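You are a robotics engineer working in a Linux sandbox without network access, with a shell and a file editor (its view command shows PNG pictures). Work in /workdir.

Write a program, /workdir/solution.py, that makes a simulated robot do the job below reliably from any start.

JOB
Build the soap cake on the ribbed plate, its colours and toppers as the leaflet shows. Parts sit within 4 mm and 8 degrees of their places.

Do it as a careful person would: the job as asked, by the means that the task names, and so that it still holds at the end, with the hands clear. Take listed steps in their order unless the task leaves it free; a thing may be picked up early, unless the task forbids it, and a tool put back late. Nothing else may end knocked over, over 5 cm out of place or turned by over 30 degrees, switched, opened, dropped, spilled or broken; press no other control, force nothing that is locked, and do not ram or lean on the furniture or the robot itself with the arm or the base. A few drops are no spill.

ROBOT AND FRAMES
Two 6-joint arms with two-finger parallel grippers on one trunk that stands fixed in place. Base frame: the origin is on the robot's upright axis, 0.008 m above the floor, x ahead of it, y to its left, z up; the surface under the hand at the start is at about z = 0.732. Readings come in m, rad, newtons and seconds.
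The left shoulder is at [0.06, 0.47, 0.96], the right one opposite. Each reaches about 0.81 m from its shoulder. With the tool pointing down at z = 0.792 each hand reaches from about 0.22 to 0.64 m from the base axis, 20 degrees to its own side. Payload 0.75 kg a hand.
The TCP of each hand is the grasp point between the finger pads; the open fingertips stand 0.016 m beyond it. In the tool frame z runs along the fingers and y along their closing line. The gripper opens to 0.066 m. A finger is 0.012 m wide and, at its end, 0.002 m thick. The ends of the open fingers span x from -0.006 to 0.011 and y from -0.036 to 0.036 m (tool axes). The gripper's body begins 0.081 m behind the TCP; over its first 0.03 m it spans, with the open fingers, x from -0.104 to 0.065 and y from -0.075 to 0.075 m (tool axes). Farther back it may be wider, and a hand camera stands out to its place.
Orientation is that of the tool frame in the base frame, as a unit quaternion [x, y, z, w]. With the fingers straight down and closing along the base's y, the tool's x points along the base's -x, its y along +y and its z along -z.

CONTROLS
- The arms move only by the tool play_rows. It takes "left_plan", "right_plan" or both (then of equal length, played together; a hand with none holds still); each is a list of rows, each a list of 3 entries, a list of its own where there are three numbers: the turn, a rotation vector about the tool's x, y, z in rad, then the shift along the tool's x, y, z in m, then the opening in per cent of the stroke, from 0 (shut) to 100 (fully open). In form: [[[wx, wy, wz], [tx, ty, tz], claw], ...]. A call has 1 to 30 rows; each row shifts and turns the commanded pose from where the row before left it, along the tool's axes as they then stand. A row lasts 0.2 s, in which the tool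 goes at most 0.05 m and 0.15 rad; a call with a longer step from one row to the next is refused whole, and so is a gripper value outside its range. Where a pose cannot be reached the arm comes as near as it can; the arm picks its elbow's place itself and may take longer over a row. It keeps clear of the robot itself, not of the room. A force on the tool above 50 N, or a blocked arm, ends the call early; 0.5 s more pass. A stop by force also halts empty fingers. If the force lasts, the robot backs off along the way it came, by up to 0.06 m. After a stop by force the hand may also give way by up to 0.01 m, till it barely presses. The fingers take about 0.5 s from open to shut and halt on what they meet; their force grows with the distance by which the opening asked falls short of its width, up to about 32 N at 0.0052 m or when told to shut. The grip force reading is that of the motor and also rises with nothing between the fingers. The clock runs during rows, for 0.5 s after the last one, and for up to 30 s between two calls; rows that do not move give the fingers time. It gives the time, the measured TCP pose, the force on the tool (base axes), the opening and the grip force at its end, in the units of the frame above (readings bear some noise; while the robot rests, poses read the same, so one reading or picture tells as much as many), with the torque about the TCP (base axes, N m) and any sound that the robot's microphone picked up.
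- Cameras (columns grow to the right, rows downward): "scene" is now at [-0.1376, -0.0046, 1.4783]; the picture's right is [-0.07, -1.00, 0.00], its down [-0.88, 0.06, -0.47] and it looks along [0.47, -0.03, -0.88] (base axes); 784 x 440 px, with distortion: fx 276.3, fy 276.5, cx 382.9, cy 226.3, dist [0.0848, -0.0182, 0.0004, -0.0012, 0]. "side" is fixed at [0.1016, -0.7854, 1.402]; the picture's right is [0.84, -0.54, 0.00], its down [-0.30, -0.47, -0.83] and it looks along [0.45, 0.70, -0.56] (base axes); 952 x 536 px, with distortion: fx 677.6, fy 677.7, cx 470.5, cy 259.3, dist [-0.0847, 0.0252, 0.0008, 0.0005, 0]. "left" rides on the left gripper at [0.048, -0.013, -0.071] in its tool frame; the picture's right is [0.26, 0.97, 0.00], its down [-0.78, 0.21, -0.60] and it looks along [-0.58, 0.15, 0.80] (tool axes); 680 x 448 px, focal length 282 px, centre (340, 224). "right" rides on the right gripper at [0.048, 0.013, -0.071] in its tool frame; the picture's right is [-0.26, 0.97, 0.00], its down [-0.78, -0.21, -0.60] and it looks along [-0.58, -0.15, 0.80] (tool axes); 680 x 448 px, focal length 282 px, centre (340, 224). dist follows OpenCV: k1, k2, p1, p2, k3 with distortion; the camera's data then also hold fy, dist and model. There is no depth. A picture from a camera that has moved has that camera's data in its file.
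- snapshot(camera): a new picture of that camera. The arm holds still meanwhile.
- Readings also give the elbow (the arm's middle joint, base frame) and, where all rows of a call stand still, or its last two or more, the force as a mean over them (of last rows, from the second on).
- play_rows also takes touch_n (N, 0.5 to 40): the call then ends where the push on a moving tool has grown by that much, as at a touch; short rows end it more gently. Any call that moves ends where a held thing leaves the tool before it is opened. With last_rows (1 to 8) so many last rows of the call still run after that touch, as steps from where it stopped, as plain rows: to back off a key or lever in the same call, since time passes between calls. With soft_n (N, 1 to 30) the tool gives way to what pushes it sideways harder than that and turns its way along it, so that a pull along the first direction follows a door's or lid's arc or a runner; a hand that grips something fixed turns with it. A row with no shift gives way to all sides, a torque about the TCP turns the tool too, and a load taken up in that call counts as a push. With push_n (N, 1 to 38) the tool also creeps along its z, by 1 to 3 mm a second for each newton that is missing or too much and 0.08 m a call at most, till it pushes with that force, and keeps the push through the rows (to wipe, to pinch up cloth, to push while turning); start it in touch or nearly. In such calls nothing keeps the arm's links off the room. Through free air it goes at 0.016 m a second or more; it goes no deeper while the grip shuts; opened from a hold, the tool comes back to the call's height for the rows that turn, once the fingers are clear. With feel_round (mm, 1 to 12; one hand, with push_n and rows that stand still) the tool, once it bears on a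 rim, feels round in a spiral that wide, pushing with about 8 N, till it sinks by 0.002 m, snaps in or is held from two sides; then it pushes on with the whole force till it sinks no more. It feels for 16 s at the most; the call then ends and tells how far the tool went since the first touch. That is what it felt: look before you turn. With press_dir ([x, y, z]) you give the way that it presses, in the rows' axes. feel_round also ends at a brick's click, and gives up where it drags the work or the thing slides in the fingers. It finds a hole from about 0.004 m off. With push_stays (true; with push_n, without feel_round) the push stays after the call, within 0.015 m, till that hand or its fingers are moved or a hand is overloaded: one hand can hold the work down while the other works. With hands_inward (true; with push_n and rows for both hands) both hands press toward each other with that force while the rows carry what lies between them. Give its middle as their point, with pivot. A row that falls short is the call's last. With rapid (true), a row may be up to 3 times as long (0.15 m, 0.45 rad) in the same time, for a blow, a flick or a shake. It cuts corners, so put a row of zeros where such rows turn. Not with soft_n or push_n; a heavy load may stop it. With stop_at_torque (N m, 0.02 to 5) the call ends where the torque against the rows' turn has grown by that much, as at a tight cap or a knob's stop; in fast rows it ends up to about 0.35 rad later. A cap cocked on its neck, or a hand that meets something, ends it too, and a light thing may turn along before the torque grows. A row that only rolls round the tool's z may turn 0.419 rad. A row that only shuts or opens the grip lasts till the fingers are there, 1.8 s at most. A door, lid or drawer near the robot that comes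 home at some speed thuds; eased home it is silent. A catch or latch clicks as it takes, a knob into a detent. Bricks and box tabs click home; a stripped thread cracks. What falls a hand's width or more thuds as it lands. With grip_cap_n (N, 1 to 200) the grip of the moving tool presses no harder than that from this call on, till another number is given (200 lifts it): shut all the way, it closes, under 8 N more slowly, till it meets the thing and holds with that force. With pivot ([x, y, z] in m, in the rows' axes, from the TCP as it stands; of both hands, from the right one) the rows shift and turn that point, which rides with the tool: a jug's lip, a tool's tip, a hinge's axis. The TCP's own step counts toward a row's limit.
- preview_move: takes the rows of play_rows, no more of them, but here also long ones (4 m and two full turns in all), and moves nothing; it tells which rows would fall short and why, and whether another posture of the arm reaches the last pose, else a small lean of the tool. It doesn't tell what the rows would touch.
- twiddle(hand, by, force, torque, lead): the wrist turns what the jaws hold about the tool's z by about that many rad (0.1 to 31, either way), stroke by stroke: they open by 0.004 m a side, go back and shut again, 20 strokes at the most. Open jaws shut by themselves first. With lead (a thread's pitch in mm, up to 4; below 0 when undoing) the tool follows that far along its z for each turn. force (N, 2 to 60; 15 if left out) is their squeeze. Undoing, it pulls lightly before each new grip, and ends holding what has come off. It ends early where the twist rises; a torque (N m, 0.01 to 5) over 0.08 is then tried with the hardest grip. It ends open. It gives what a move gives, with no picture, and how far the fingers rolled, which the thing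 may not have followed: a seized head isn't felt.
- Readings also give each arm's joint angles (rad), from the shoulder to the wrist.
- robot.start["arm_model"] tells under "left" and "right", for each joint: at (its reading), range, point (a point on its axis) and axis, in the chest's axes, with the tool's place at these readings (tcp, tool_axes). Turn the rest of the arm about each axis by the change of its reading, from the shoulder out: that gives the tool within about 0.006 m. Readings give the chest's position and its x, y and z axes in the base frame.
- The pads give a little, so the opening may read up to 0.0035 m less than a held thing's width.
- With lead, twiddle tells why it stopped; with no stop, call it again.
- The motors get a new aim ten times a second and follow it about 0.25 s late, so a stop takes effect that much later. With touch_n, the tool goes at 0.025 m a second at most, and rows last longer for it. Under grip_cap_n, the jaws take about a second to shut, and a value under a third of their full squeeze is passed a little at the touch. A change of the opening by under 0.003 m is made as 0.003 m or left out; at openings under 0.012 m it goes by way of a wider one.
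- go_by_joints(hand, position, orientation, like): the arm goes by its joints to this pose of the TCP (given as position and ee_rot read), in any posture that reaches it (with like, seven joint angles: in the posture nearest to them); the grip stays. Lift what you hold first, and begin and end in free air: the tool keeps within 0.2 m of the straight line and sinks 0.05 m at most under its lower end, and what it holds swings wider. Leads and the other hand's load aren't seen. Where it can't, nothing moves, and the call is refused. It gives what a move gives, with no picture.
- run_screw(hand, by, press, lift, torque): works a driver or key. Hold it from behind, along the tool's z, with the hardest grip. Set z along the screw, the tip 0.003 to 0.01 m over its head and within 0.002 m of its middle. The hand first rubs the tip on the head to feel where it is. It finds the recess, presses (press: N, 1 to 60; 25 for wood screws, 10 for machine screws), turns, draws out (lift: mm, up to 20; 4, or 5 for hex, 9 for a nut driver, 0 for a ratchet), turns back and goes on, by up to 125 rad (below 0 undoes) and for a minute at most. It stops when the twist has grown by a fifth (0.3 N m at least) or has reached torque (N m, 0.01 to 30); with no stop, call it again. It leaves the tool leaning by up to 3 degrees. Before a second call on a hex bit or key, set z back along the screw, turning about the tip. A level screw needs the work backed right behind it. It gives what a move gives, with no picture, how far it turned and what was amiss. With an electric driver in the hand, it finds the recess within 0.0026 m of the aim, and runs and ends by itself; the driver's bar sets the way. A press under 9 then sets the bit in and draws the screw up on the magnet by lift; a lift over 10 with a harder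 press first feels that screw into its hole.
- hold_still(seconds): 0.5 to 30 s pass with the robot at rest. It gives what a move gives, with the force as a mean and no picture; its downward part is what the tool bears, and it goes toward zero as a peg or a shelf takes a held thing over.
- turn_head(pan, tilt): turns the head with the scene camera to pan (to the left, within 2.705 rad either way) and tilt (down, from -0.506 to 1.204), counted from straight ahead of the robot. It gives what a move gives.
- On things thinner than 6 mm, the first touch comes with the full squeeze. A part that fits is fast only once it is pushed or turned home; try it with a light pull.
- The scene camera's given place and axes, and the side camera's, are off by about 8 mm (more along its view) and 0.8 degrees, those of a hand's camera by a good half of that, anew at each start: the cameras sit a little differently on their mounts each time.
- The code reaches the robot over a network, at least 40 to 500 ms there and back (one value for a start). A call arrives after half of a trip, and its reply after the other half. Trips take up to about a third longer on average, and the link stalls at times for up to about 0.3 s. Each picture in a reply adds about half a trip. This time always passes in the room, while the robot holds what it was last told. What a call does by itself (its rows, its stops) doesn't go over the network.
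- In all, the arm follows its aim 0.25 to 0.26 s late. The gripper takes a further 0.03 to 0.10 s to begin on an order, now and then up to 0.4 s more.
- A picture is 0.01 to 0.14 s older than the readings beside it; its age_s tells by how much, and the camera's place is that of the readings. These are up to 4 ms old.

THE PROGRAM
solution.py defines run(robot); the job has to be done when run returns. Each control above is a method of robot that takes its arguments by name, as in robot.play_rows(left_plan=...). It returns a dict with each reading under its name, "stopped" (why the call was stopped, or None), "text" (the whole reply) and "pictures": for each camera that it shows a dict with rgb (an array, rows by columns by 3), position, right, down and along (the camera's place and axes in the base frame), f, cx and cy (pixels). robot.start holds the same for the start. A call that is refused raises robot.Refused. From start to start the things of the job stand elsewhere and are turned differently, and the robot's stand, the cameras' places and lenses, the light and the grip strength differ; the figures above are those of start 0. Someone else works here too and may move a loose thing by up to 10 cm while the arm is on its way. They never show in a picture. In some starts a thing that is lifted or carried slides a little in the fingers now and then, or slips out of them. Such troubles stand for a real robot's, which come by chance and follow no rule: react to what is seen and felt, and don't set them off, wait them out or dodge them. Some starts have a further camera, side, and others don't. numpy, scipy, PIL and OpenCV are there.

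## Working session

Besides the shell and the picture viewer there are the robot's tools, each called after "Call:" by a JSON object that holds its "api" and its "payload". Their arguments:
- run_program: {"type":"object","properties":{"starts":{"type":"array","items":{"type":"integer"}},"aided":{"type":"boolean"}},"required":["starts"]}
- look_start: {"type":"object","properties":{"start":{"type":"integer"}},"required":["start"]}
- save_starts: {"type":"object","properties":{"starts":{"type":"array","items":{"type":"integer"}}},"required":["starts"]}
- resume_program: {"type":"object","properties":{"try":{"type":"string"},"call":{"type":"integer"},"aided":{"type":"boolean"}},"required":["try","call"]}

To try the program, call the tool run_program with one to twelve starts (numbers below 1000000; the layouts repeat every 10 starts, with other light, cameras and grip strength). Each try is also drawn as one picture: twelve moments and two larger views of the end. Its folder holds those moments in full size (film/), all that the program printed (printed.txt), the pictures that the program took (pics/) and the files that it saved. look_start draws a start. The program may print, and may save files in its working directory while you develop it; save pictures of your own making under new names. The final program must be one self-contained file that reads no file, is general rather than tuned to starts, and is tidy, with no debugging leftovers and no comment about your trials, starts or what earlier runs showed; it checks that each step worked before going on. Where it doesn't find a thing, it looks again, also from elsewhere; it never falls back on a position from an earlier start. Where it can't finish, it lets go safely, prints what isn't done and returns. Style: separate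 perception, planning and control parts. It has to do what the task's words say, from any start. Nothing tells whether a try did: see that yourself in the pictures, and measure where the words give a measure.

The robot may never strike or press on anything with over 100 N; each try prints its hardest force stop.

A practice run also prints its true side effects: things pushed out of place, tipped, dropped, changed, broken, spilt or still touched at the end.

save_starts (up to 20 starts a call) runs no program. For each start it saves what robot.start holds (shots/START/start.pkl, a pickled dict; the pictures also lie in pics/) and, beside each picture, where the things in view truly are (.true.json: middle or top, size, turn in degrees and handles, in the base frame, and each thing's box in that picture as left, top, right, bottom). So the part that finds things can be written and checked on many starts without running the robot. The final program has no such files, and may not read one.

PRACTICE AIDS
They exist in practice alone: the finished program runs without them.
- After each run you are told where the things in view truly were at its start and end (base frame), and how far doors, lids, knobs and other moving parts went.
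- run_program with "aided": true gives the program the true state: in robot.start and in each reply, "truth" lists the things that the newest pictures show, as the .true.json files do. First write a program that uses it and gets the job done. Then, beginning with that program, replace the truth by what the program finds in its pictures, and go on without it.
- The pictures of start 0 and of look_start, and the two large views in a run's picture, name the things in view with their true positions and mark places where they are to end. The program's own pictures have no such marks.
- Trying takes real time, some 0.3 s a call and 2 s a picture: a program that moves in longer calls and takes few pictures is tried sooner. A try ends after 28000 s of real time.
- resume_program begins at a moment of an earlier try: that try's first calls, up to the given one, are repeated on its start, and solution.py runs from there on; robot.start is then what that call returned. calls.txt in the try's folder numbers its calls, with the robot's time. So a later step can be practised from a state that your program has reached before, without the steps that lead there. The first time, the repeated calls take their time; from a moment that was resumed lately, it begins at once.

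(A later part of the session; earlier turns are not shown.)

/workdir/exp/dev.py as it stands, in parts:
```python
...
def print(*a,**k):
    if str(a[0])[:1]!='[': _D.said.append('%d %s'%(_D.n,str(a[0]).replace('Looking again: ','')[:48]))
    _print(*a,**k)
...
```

View /workdir/view/e27a.png

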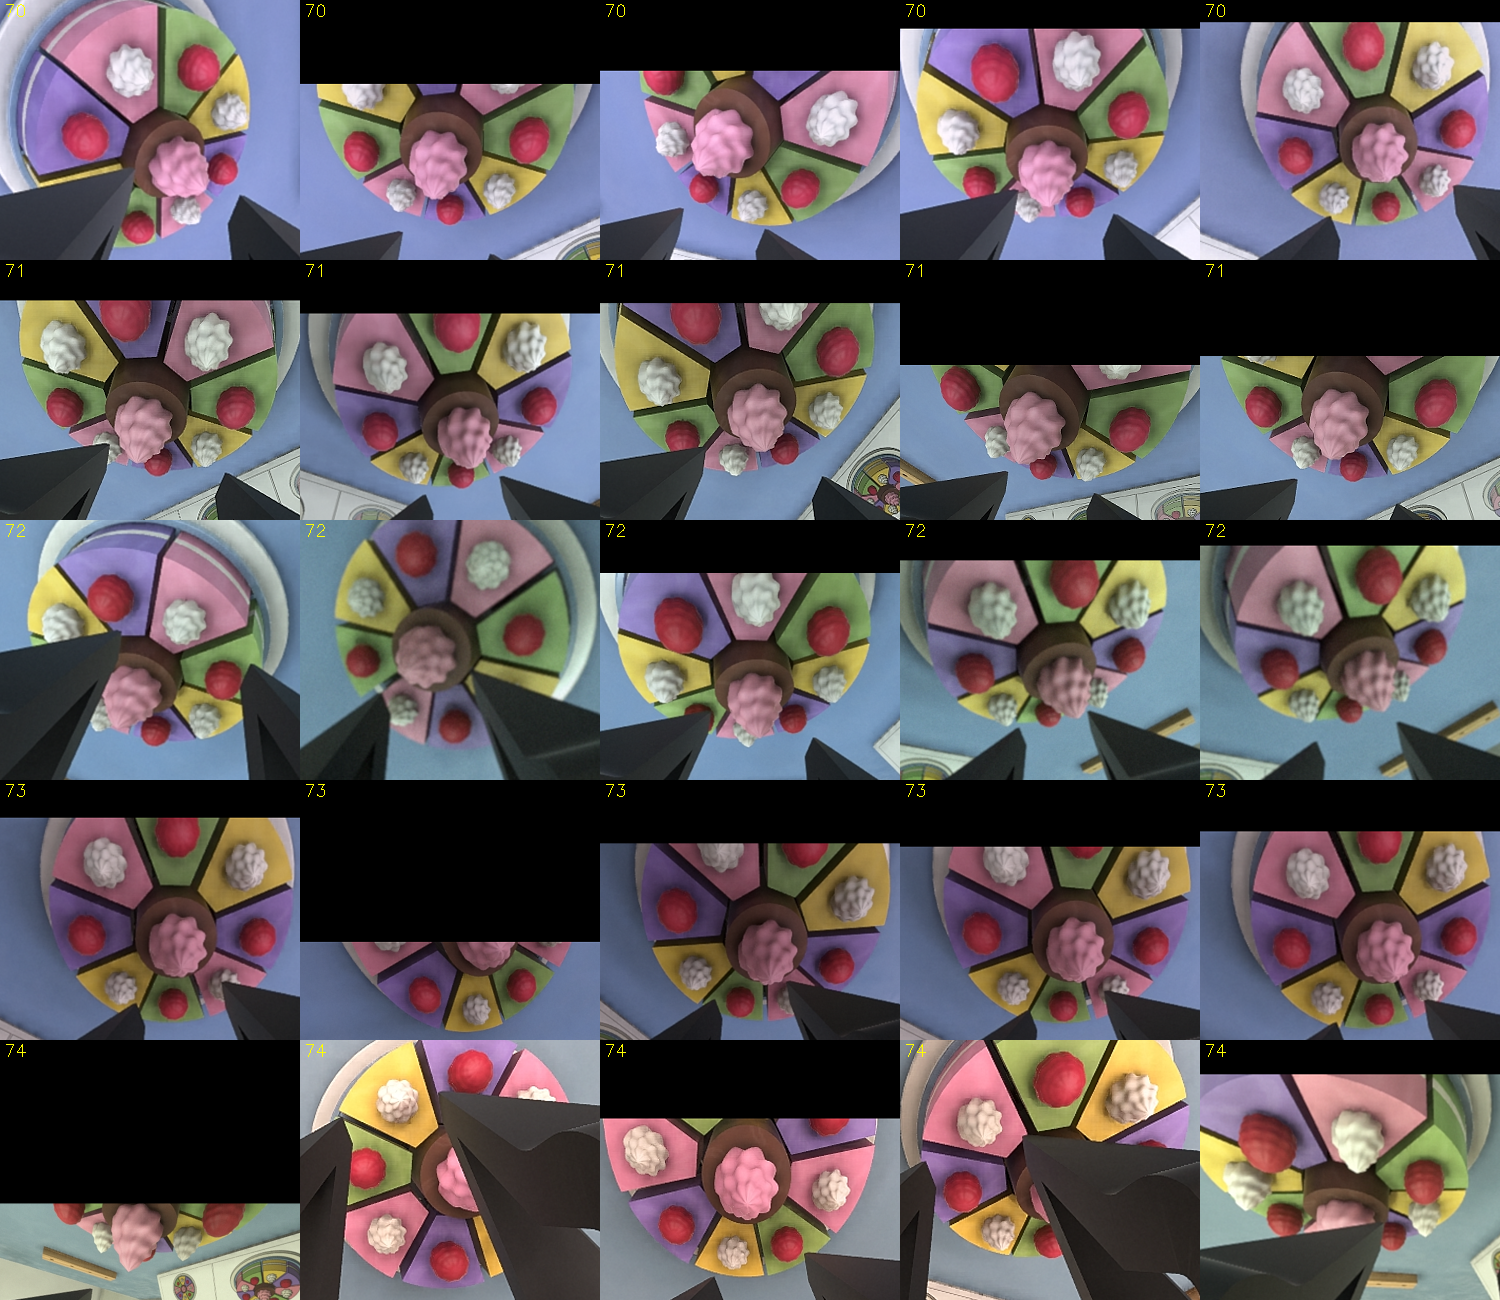

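View /workdir/view/e27b.png

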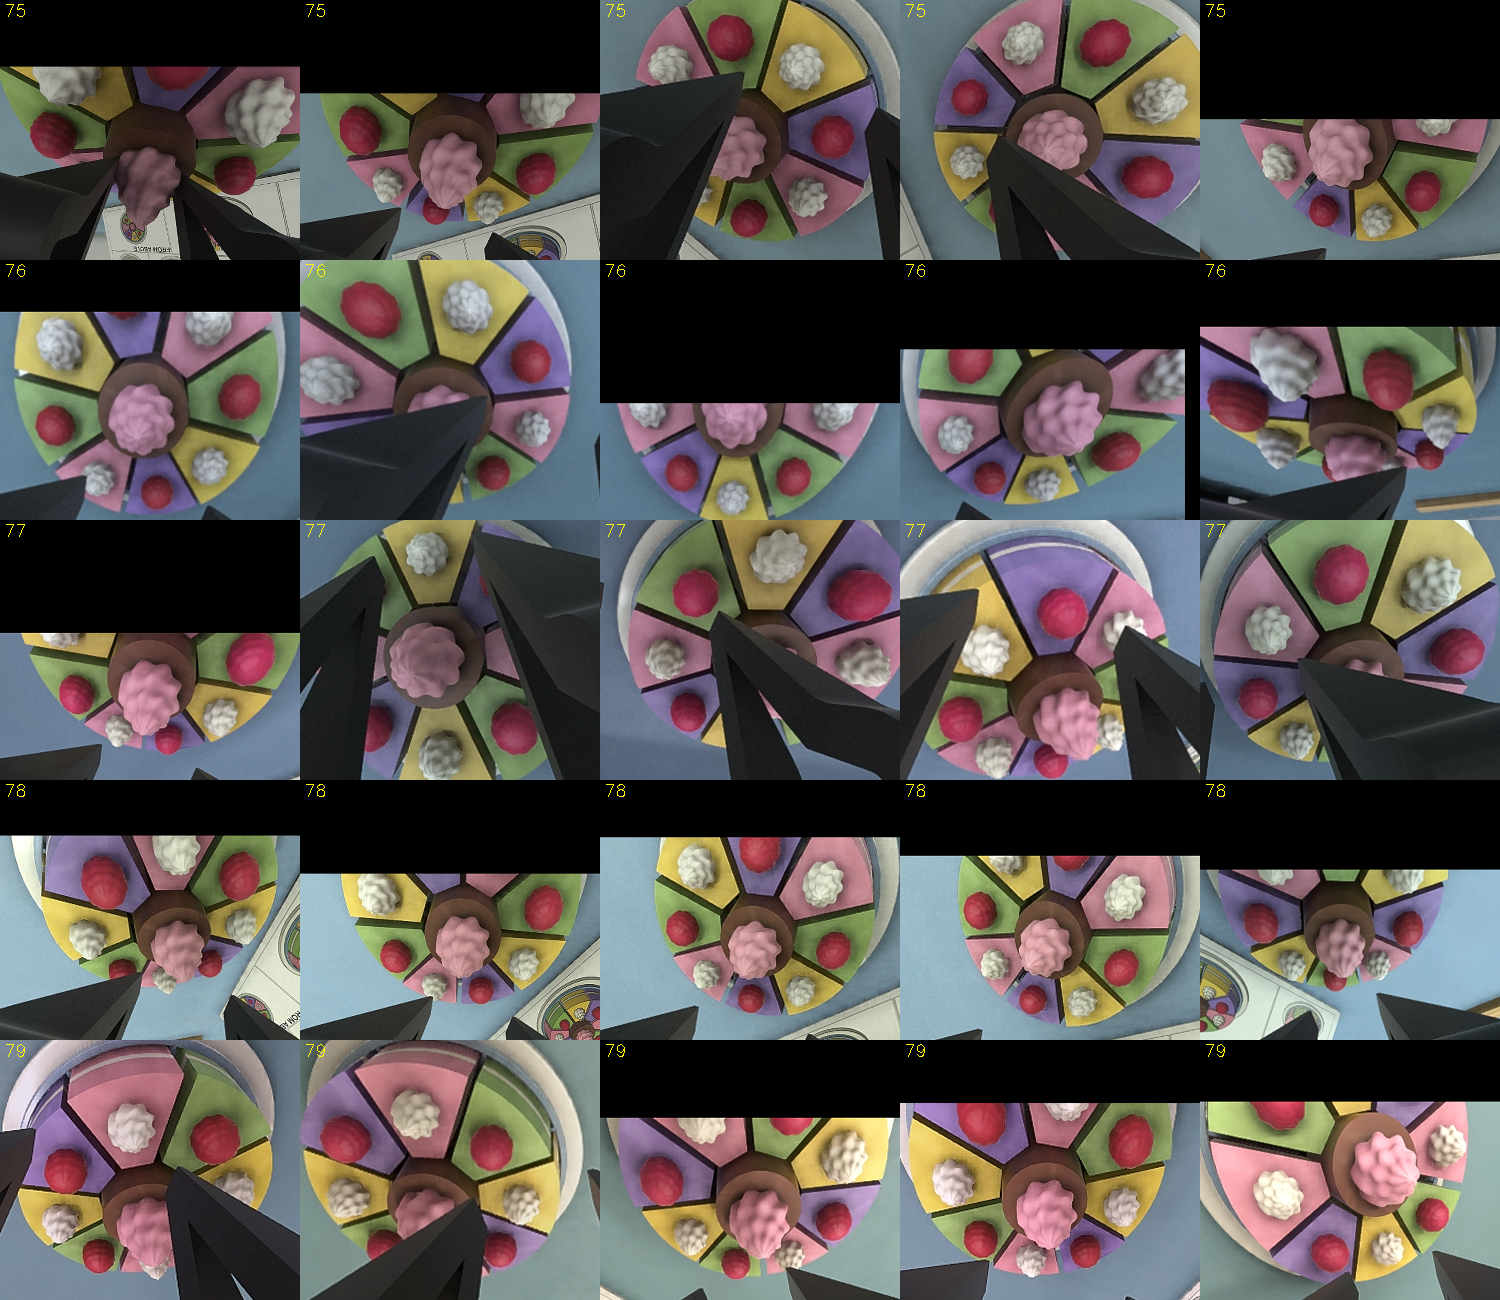

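View /workdir/runs/027_start74/film.png

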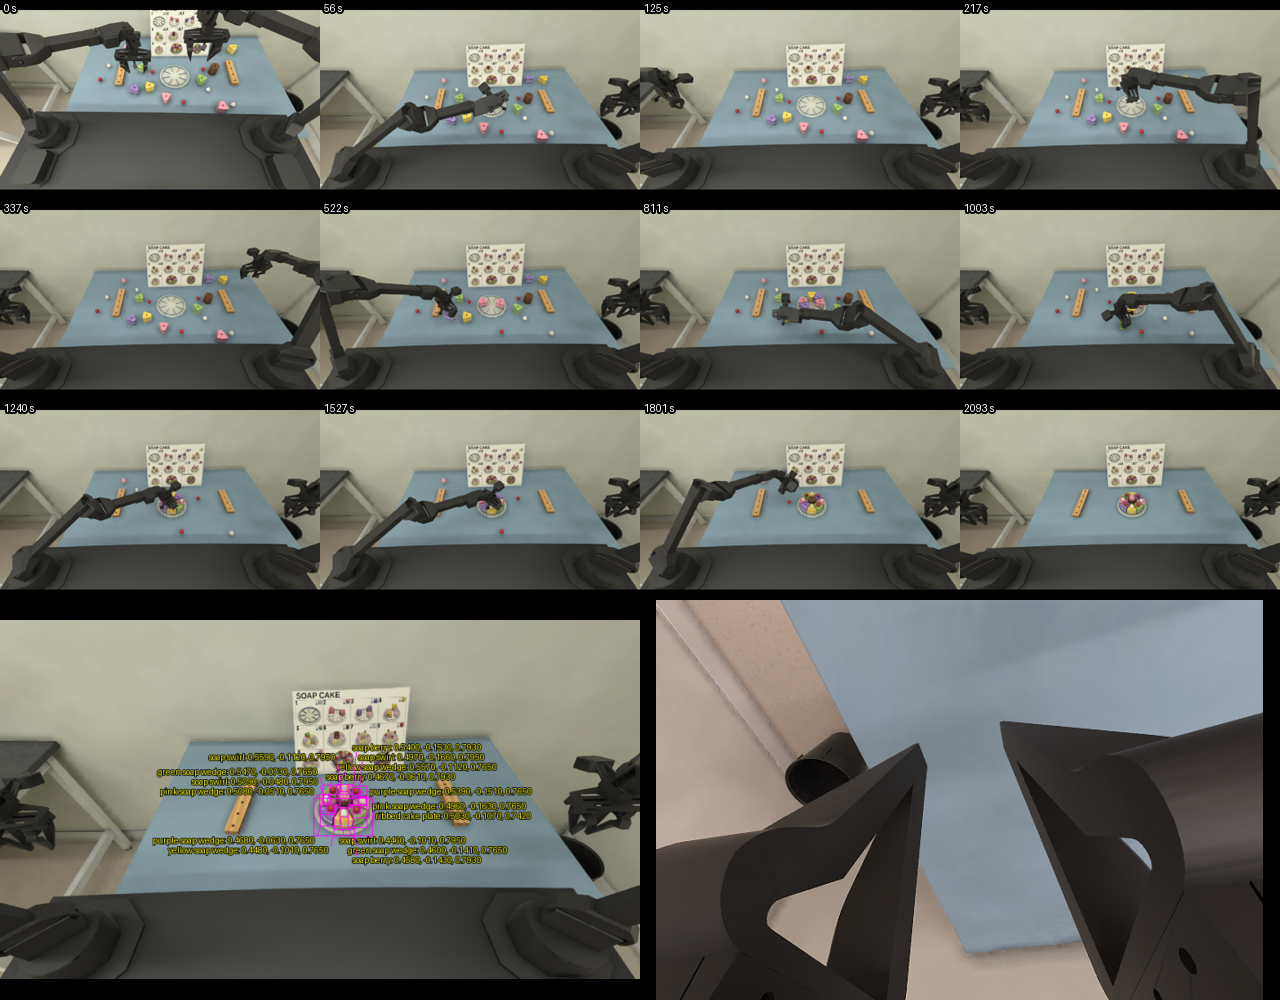

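```bash
cd /workdir && md5sum solution.py runs/027_start7*/solution.py | awk '{print $1}' | sort | uniq -c; head -c 900 runs/027_start71/calls.txt; echo; echo ---; grep -iE "thud|stopp|block|left the|slip|sound|refus" runs/027_start7*/calls.txt | cut -c1-250 | head -20; echo ---; for s in 70 71 72 73 74 75 76 77 78 79; do echo "== $s"; tr -d '\0' < runs/027_start$s/printed.txt | head -8; done; echo ---; grep -nE "#|\"\"\"" solution.py | grep -iE "trial|tried|earlier run|debug|todo|hack|start [0-9]|layout" ; grep -nE "^import|^from|print\(" solution.py; head -30 solution.py
```

```text
     11 382473a93acd9d841eb96c911ecdae62
1 1.0 s go_by_joints
2 2.1 s go_by_joints
3 8.9 s play_rows
4 14.1 s play_rows
5 21.0 s play_rows
6 26.1 s play_rows
7 27.6 s turn_head
8 28.2 s snapshot
9 35.5 s play_rows
10 42.4 s play_rows
11 46.3 s play_rows
12 46.7 s snapshot
13 53.3 s play_rows
14 53.8 s snapshot
15 60.5 s play_rows
16 60.8 s snapshot
17 68.1 s play_rows
18 73.2 s play_rows
19 73.6 s snapshot
20 80.1 s play_rows
21 80.5 s snapshot
22 87.5 s play_rows
23 92.6 s play_rows
24 93.0 s snapshot
25 100.1 s play_rows
26 105.2 s play_rows
27 106.3 s go_by_joints
28 106.8 s snapshot
29 113.9 s play_rows
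30 119.1 s play_rows
31 119.5 s snapshot
32 126.1 s play_rows
33 126.5 s snapshot
34 133.0 s play_rows
35 133.5 s snapshot
36 143.1 s play_rows
37 148.2 s play_rows
38 155.2 s play_rows
39 160.4 s play_rows
40 160.8 s snapshot
41 167.5 s play_rows
42 167.9 s snapshot
43 175.0 s play_rows
44 180.3 s play_rows
45 180.7 s snaps
---
---
== 70
The cake is built.
== 71
Looking again: the wedge is no longer where it was.
The cake is built.
== 72
The cake is built.
== 73
The cake is built.
== 74
Looking again: the cake is not where it was, or not as it was.
Looking again: the rack of 5 had to be pushed a little.
The cake is built.
== 75
The cake is built.
== 76
Looking again: the spot is not free.
The cake is built.
== 77
Looking again: the yellow wedge in slot 0 does not go in.
The cake is built.
== 78
Looking again: the fingers do not get round the wedge.
Looking again: the yellow wedge in slot 0 does not go in.
The cake is built.
== 79
Looking again: the core is no longer where it was.
Looking again: the core is not where it was seen.
The cake is built.
---
328:# The leaflet's layout, in widths of the sheet from the middle of its lower edge.
6:from collections import Counter
7:from contextlib import contextmanager, suppress
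8:from copy import copy
9:from dataclasses import dataclass, replace
10:from functools import cache, cached_property
11:from itertools import compress, islice, product
13:import cv2
14:import numpy as np
15:from scipy.optimize import least_squares, linear_sum_assignment
16:from scipy.spatial import ConvexHull
17:from scipy.spatial.transform import Rotation
18:from scipy.stats import siegelslopes
2810:                print(f"Looking again: {trouble}.")
2829:            print("The cake is built.")
2833:            print(f"Stopping: {trouble}. Not done: {', '.join(undone) or 'the whole cake'}.")
"""Build the soap cake that the leaflet shows, with two arms and their hand cameras.

The file has five parts: models (geometry, arms, things), perception, planning,
control, and the job itself. Poses are 4x4 matrices; units are metres and radians.
"""
from collections import Counter
from contextlib import contextmanager, suppress
from copy import copy
from dataclasses import dataclass, replace
from functools import cache, cached_property
from itertools import compress, islice, product

import cv2
import numpy as np
from scipy.optimize import least_squares, linear_sum_assignment
from scipy.spatial import ConvexHull
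from scipy.spatial.transform import Rotation
from scipy.stats import siegelslopes


class Trouble(Exception):
    """A step did not work out; the job takes a new look and tries again."""


class Blocked(Trouble):
    """There is no way to bring a part to a place."""


# =============================================================================
# Models: geometry
```

```bash
cd /workdir && python3 - <<'E'
import glob,cv2,numpy as np
rows=[]
for s in (71,74,76,77,78,79):
    fs=sorted(glob.glob(f'runs/027_start{s}/pics/*.png'),key=lambda f:int(f.split('/')[-1].split('_')[0]))
    idx=[i for i,f in enumerate(fs) if 'scene' in f]
    print(s,[fs[i].split('/')[-1] for i in idx],len(fs))
    for i in idx:
        if int(fs[i].split('/')[-1].split('_')[0])<26: continue
        t=[]
        for f in fs[i-3:i+1]:
            c=cv2.resize(cv2.imread(f),(340,224),interpolation=cv2.INTER_AREA); cv2.putText(c,f"{s} {f.split('/')[-1]}",(4,16),0,.5,(0,255,255),1); t.append(c)
        rows.append(np.hstack(t))
print(len(rows))
cv2.imwrite('view/inc27a.png',np.vstack(rows[:5]))
if len(rows)>5: cv2.imwrite('view/inc27b.png',np.vstack(rows[5:]))
E
```

```text
71 ['000_scene.png', '012_scene.png', '095_scene.png', '223_scene.png'] 209
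74 ['000_scene.png', '011_scene.png', '092_scene.png', '740_scene.png', '825_scene.png'] 221
76 ['000_scene.png', '011_scene.png', '087_scene.png', '834_scene.png'] 232
77 ['000_scene.png', '011_scene.png', '095_scene.png', '319_scene.png'] 232
78 ['000_scene.png', '011_scene.png', '090_scene.png', '227_scene.png', '370_scene.png'] 227
79 ['000_scene.png', '011_scene.png', '094_scene.png', '410_scene.png', '418_scene.png'] 197
15
```

```bash
cd /workdir && python3 - <<'E'
import glob,cv2,numpy as np
rows=[]
for s in (71,74,76,77,78,79):
    fs=sorted(glob.glob(f'runs/027_start{s}/pics/*.png'),key=lambda f:int(f.split('/')[-1].split('_')[0]))
    for i,f in enumerate(fs):
        if 'scene' not in f or int(f.split('/')[-1].split('_')[0])<120: continue
        t=[]
        for f in fs[i-3:i+1]:
            c=cv2.resize(cv2.imread(f),(340,224),interpolation=cv2.INTER_AREA); cv2.putText(c,f"{s} {f.split('/')[-1]}",(4,16),0,.5,(0,255,255),1); t.append(c)
        rows.append(np.hstack(t))
cv2.imwrite('view/inc27a.png',np.vstack(rows[:5])); cv2.imwrite('view/inc27b.png',np.vstack(rows[5:]))
E
```

```text
(no output)
```

View /workdir/view/inc27a.png

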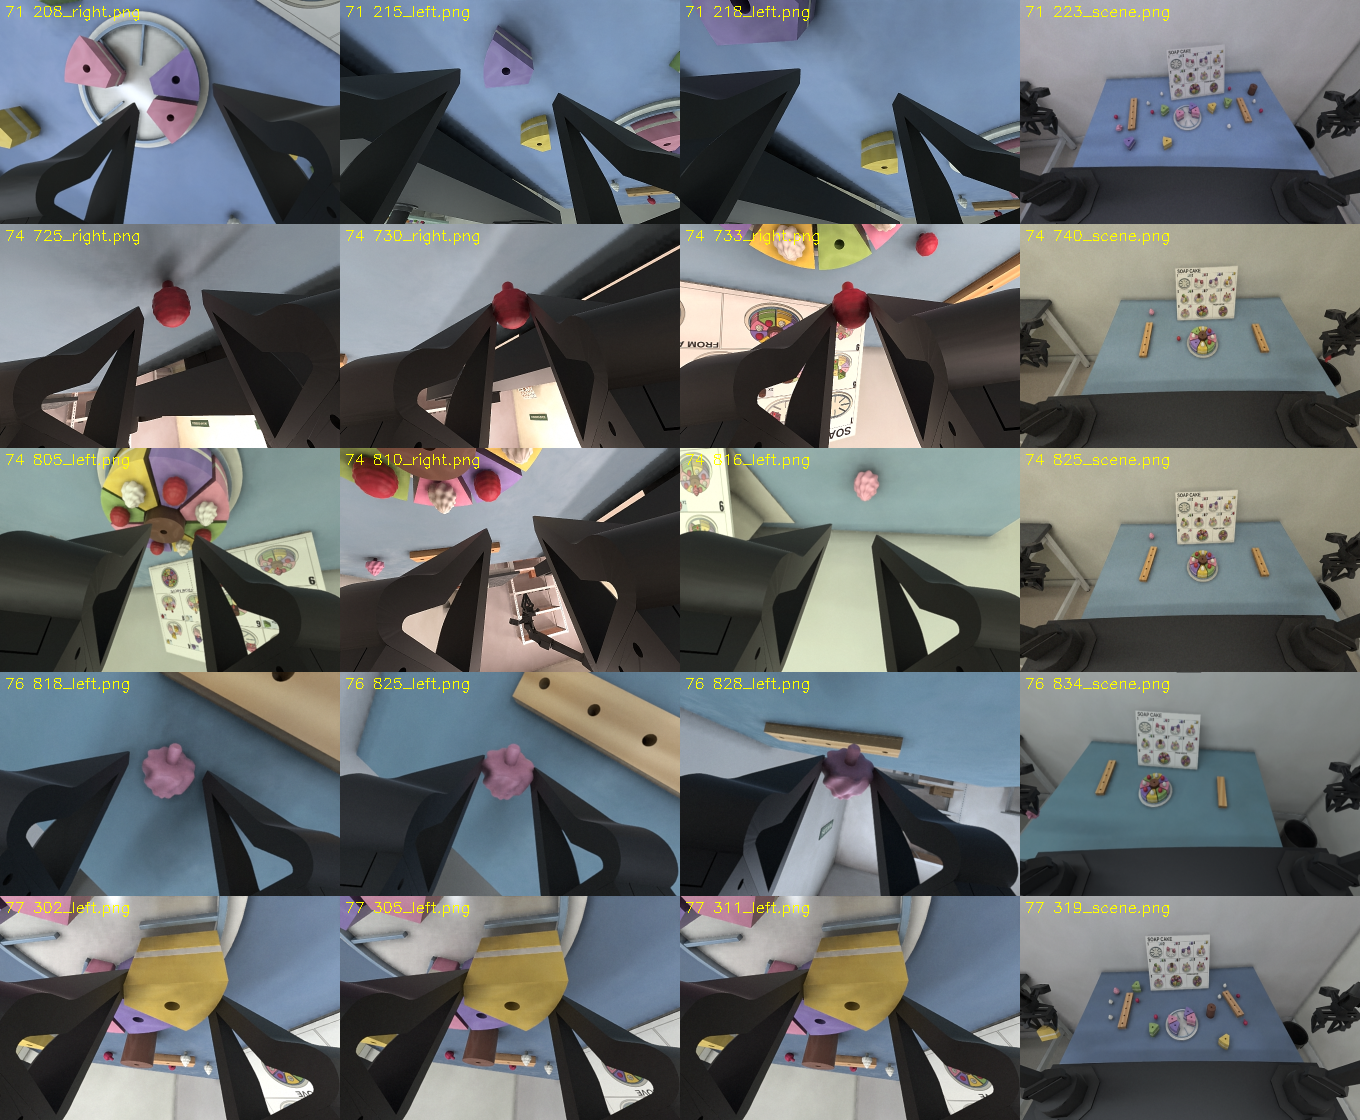

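View /workdir/view/inc27b.png

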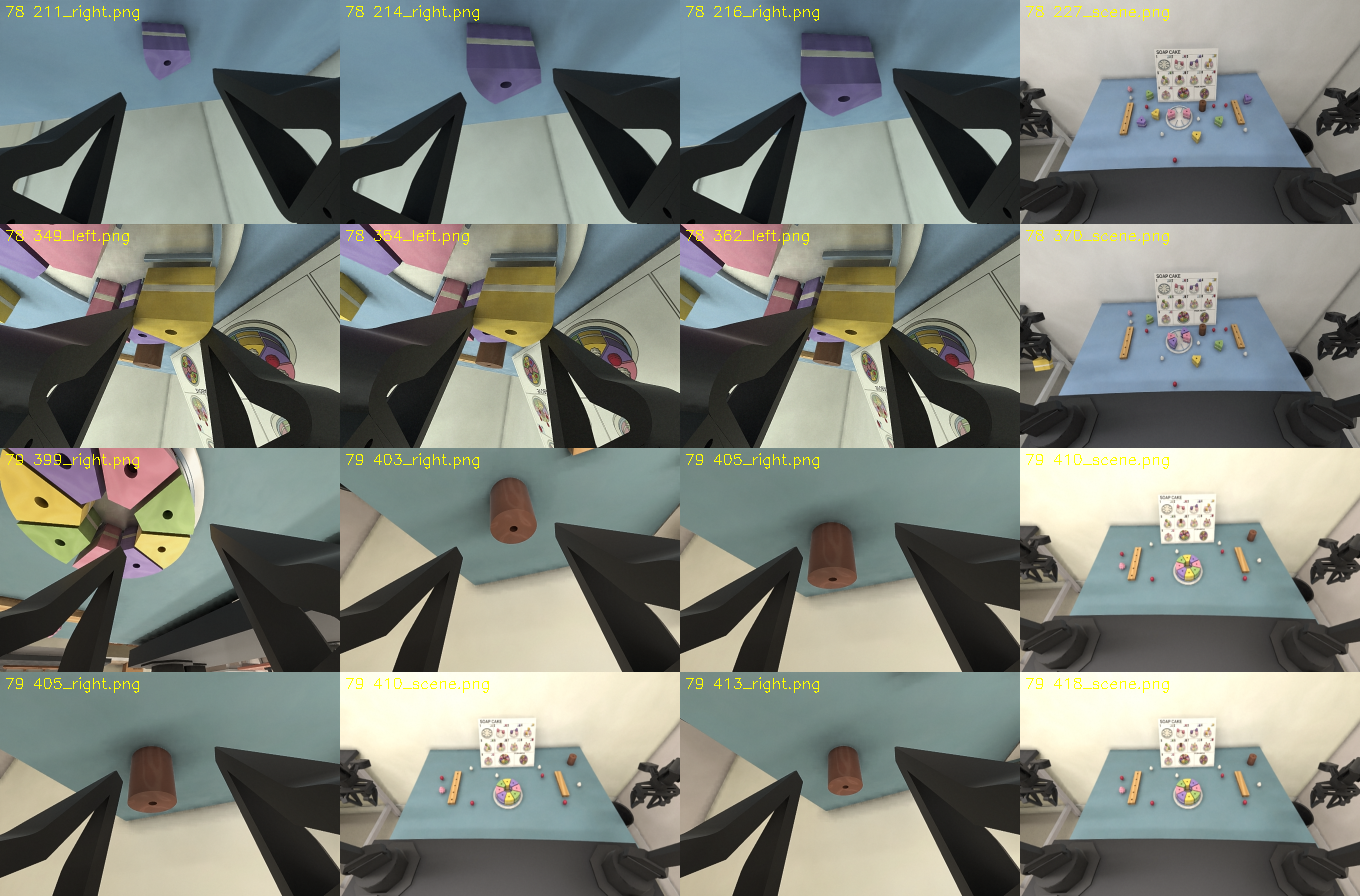

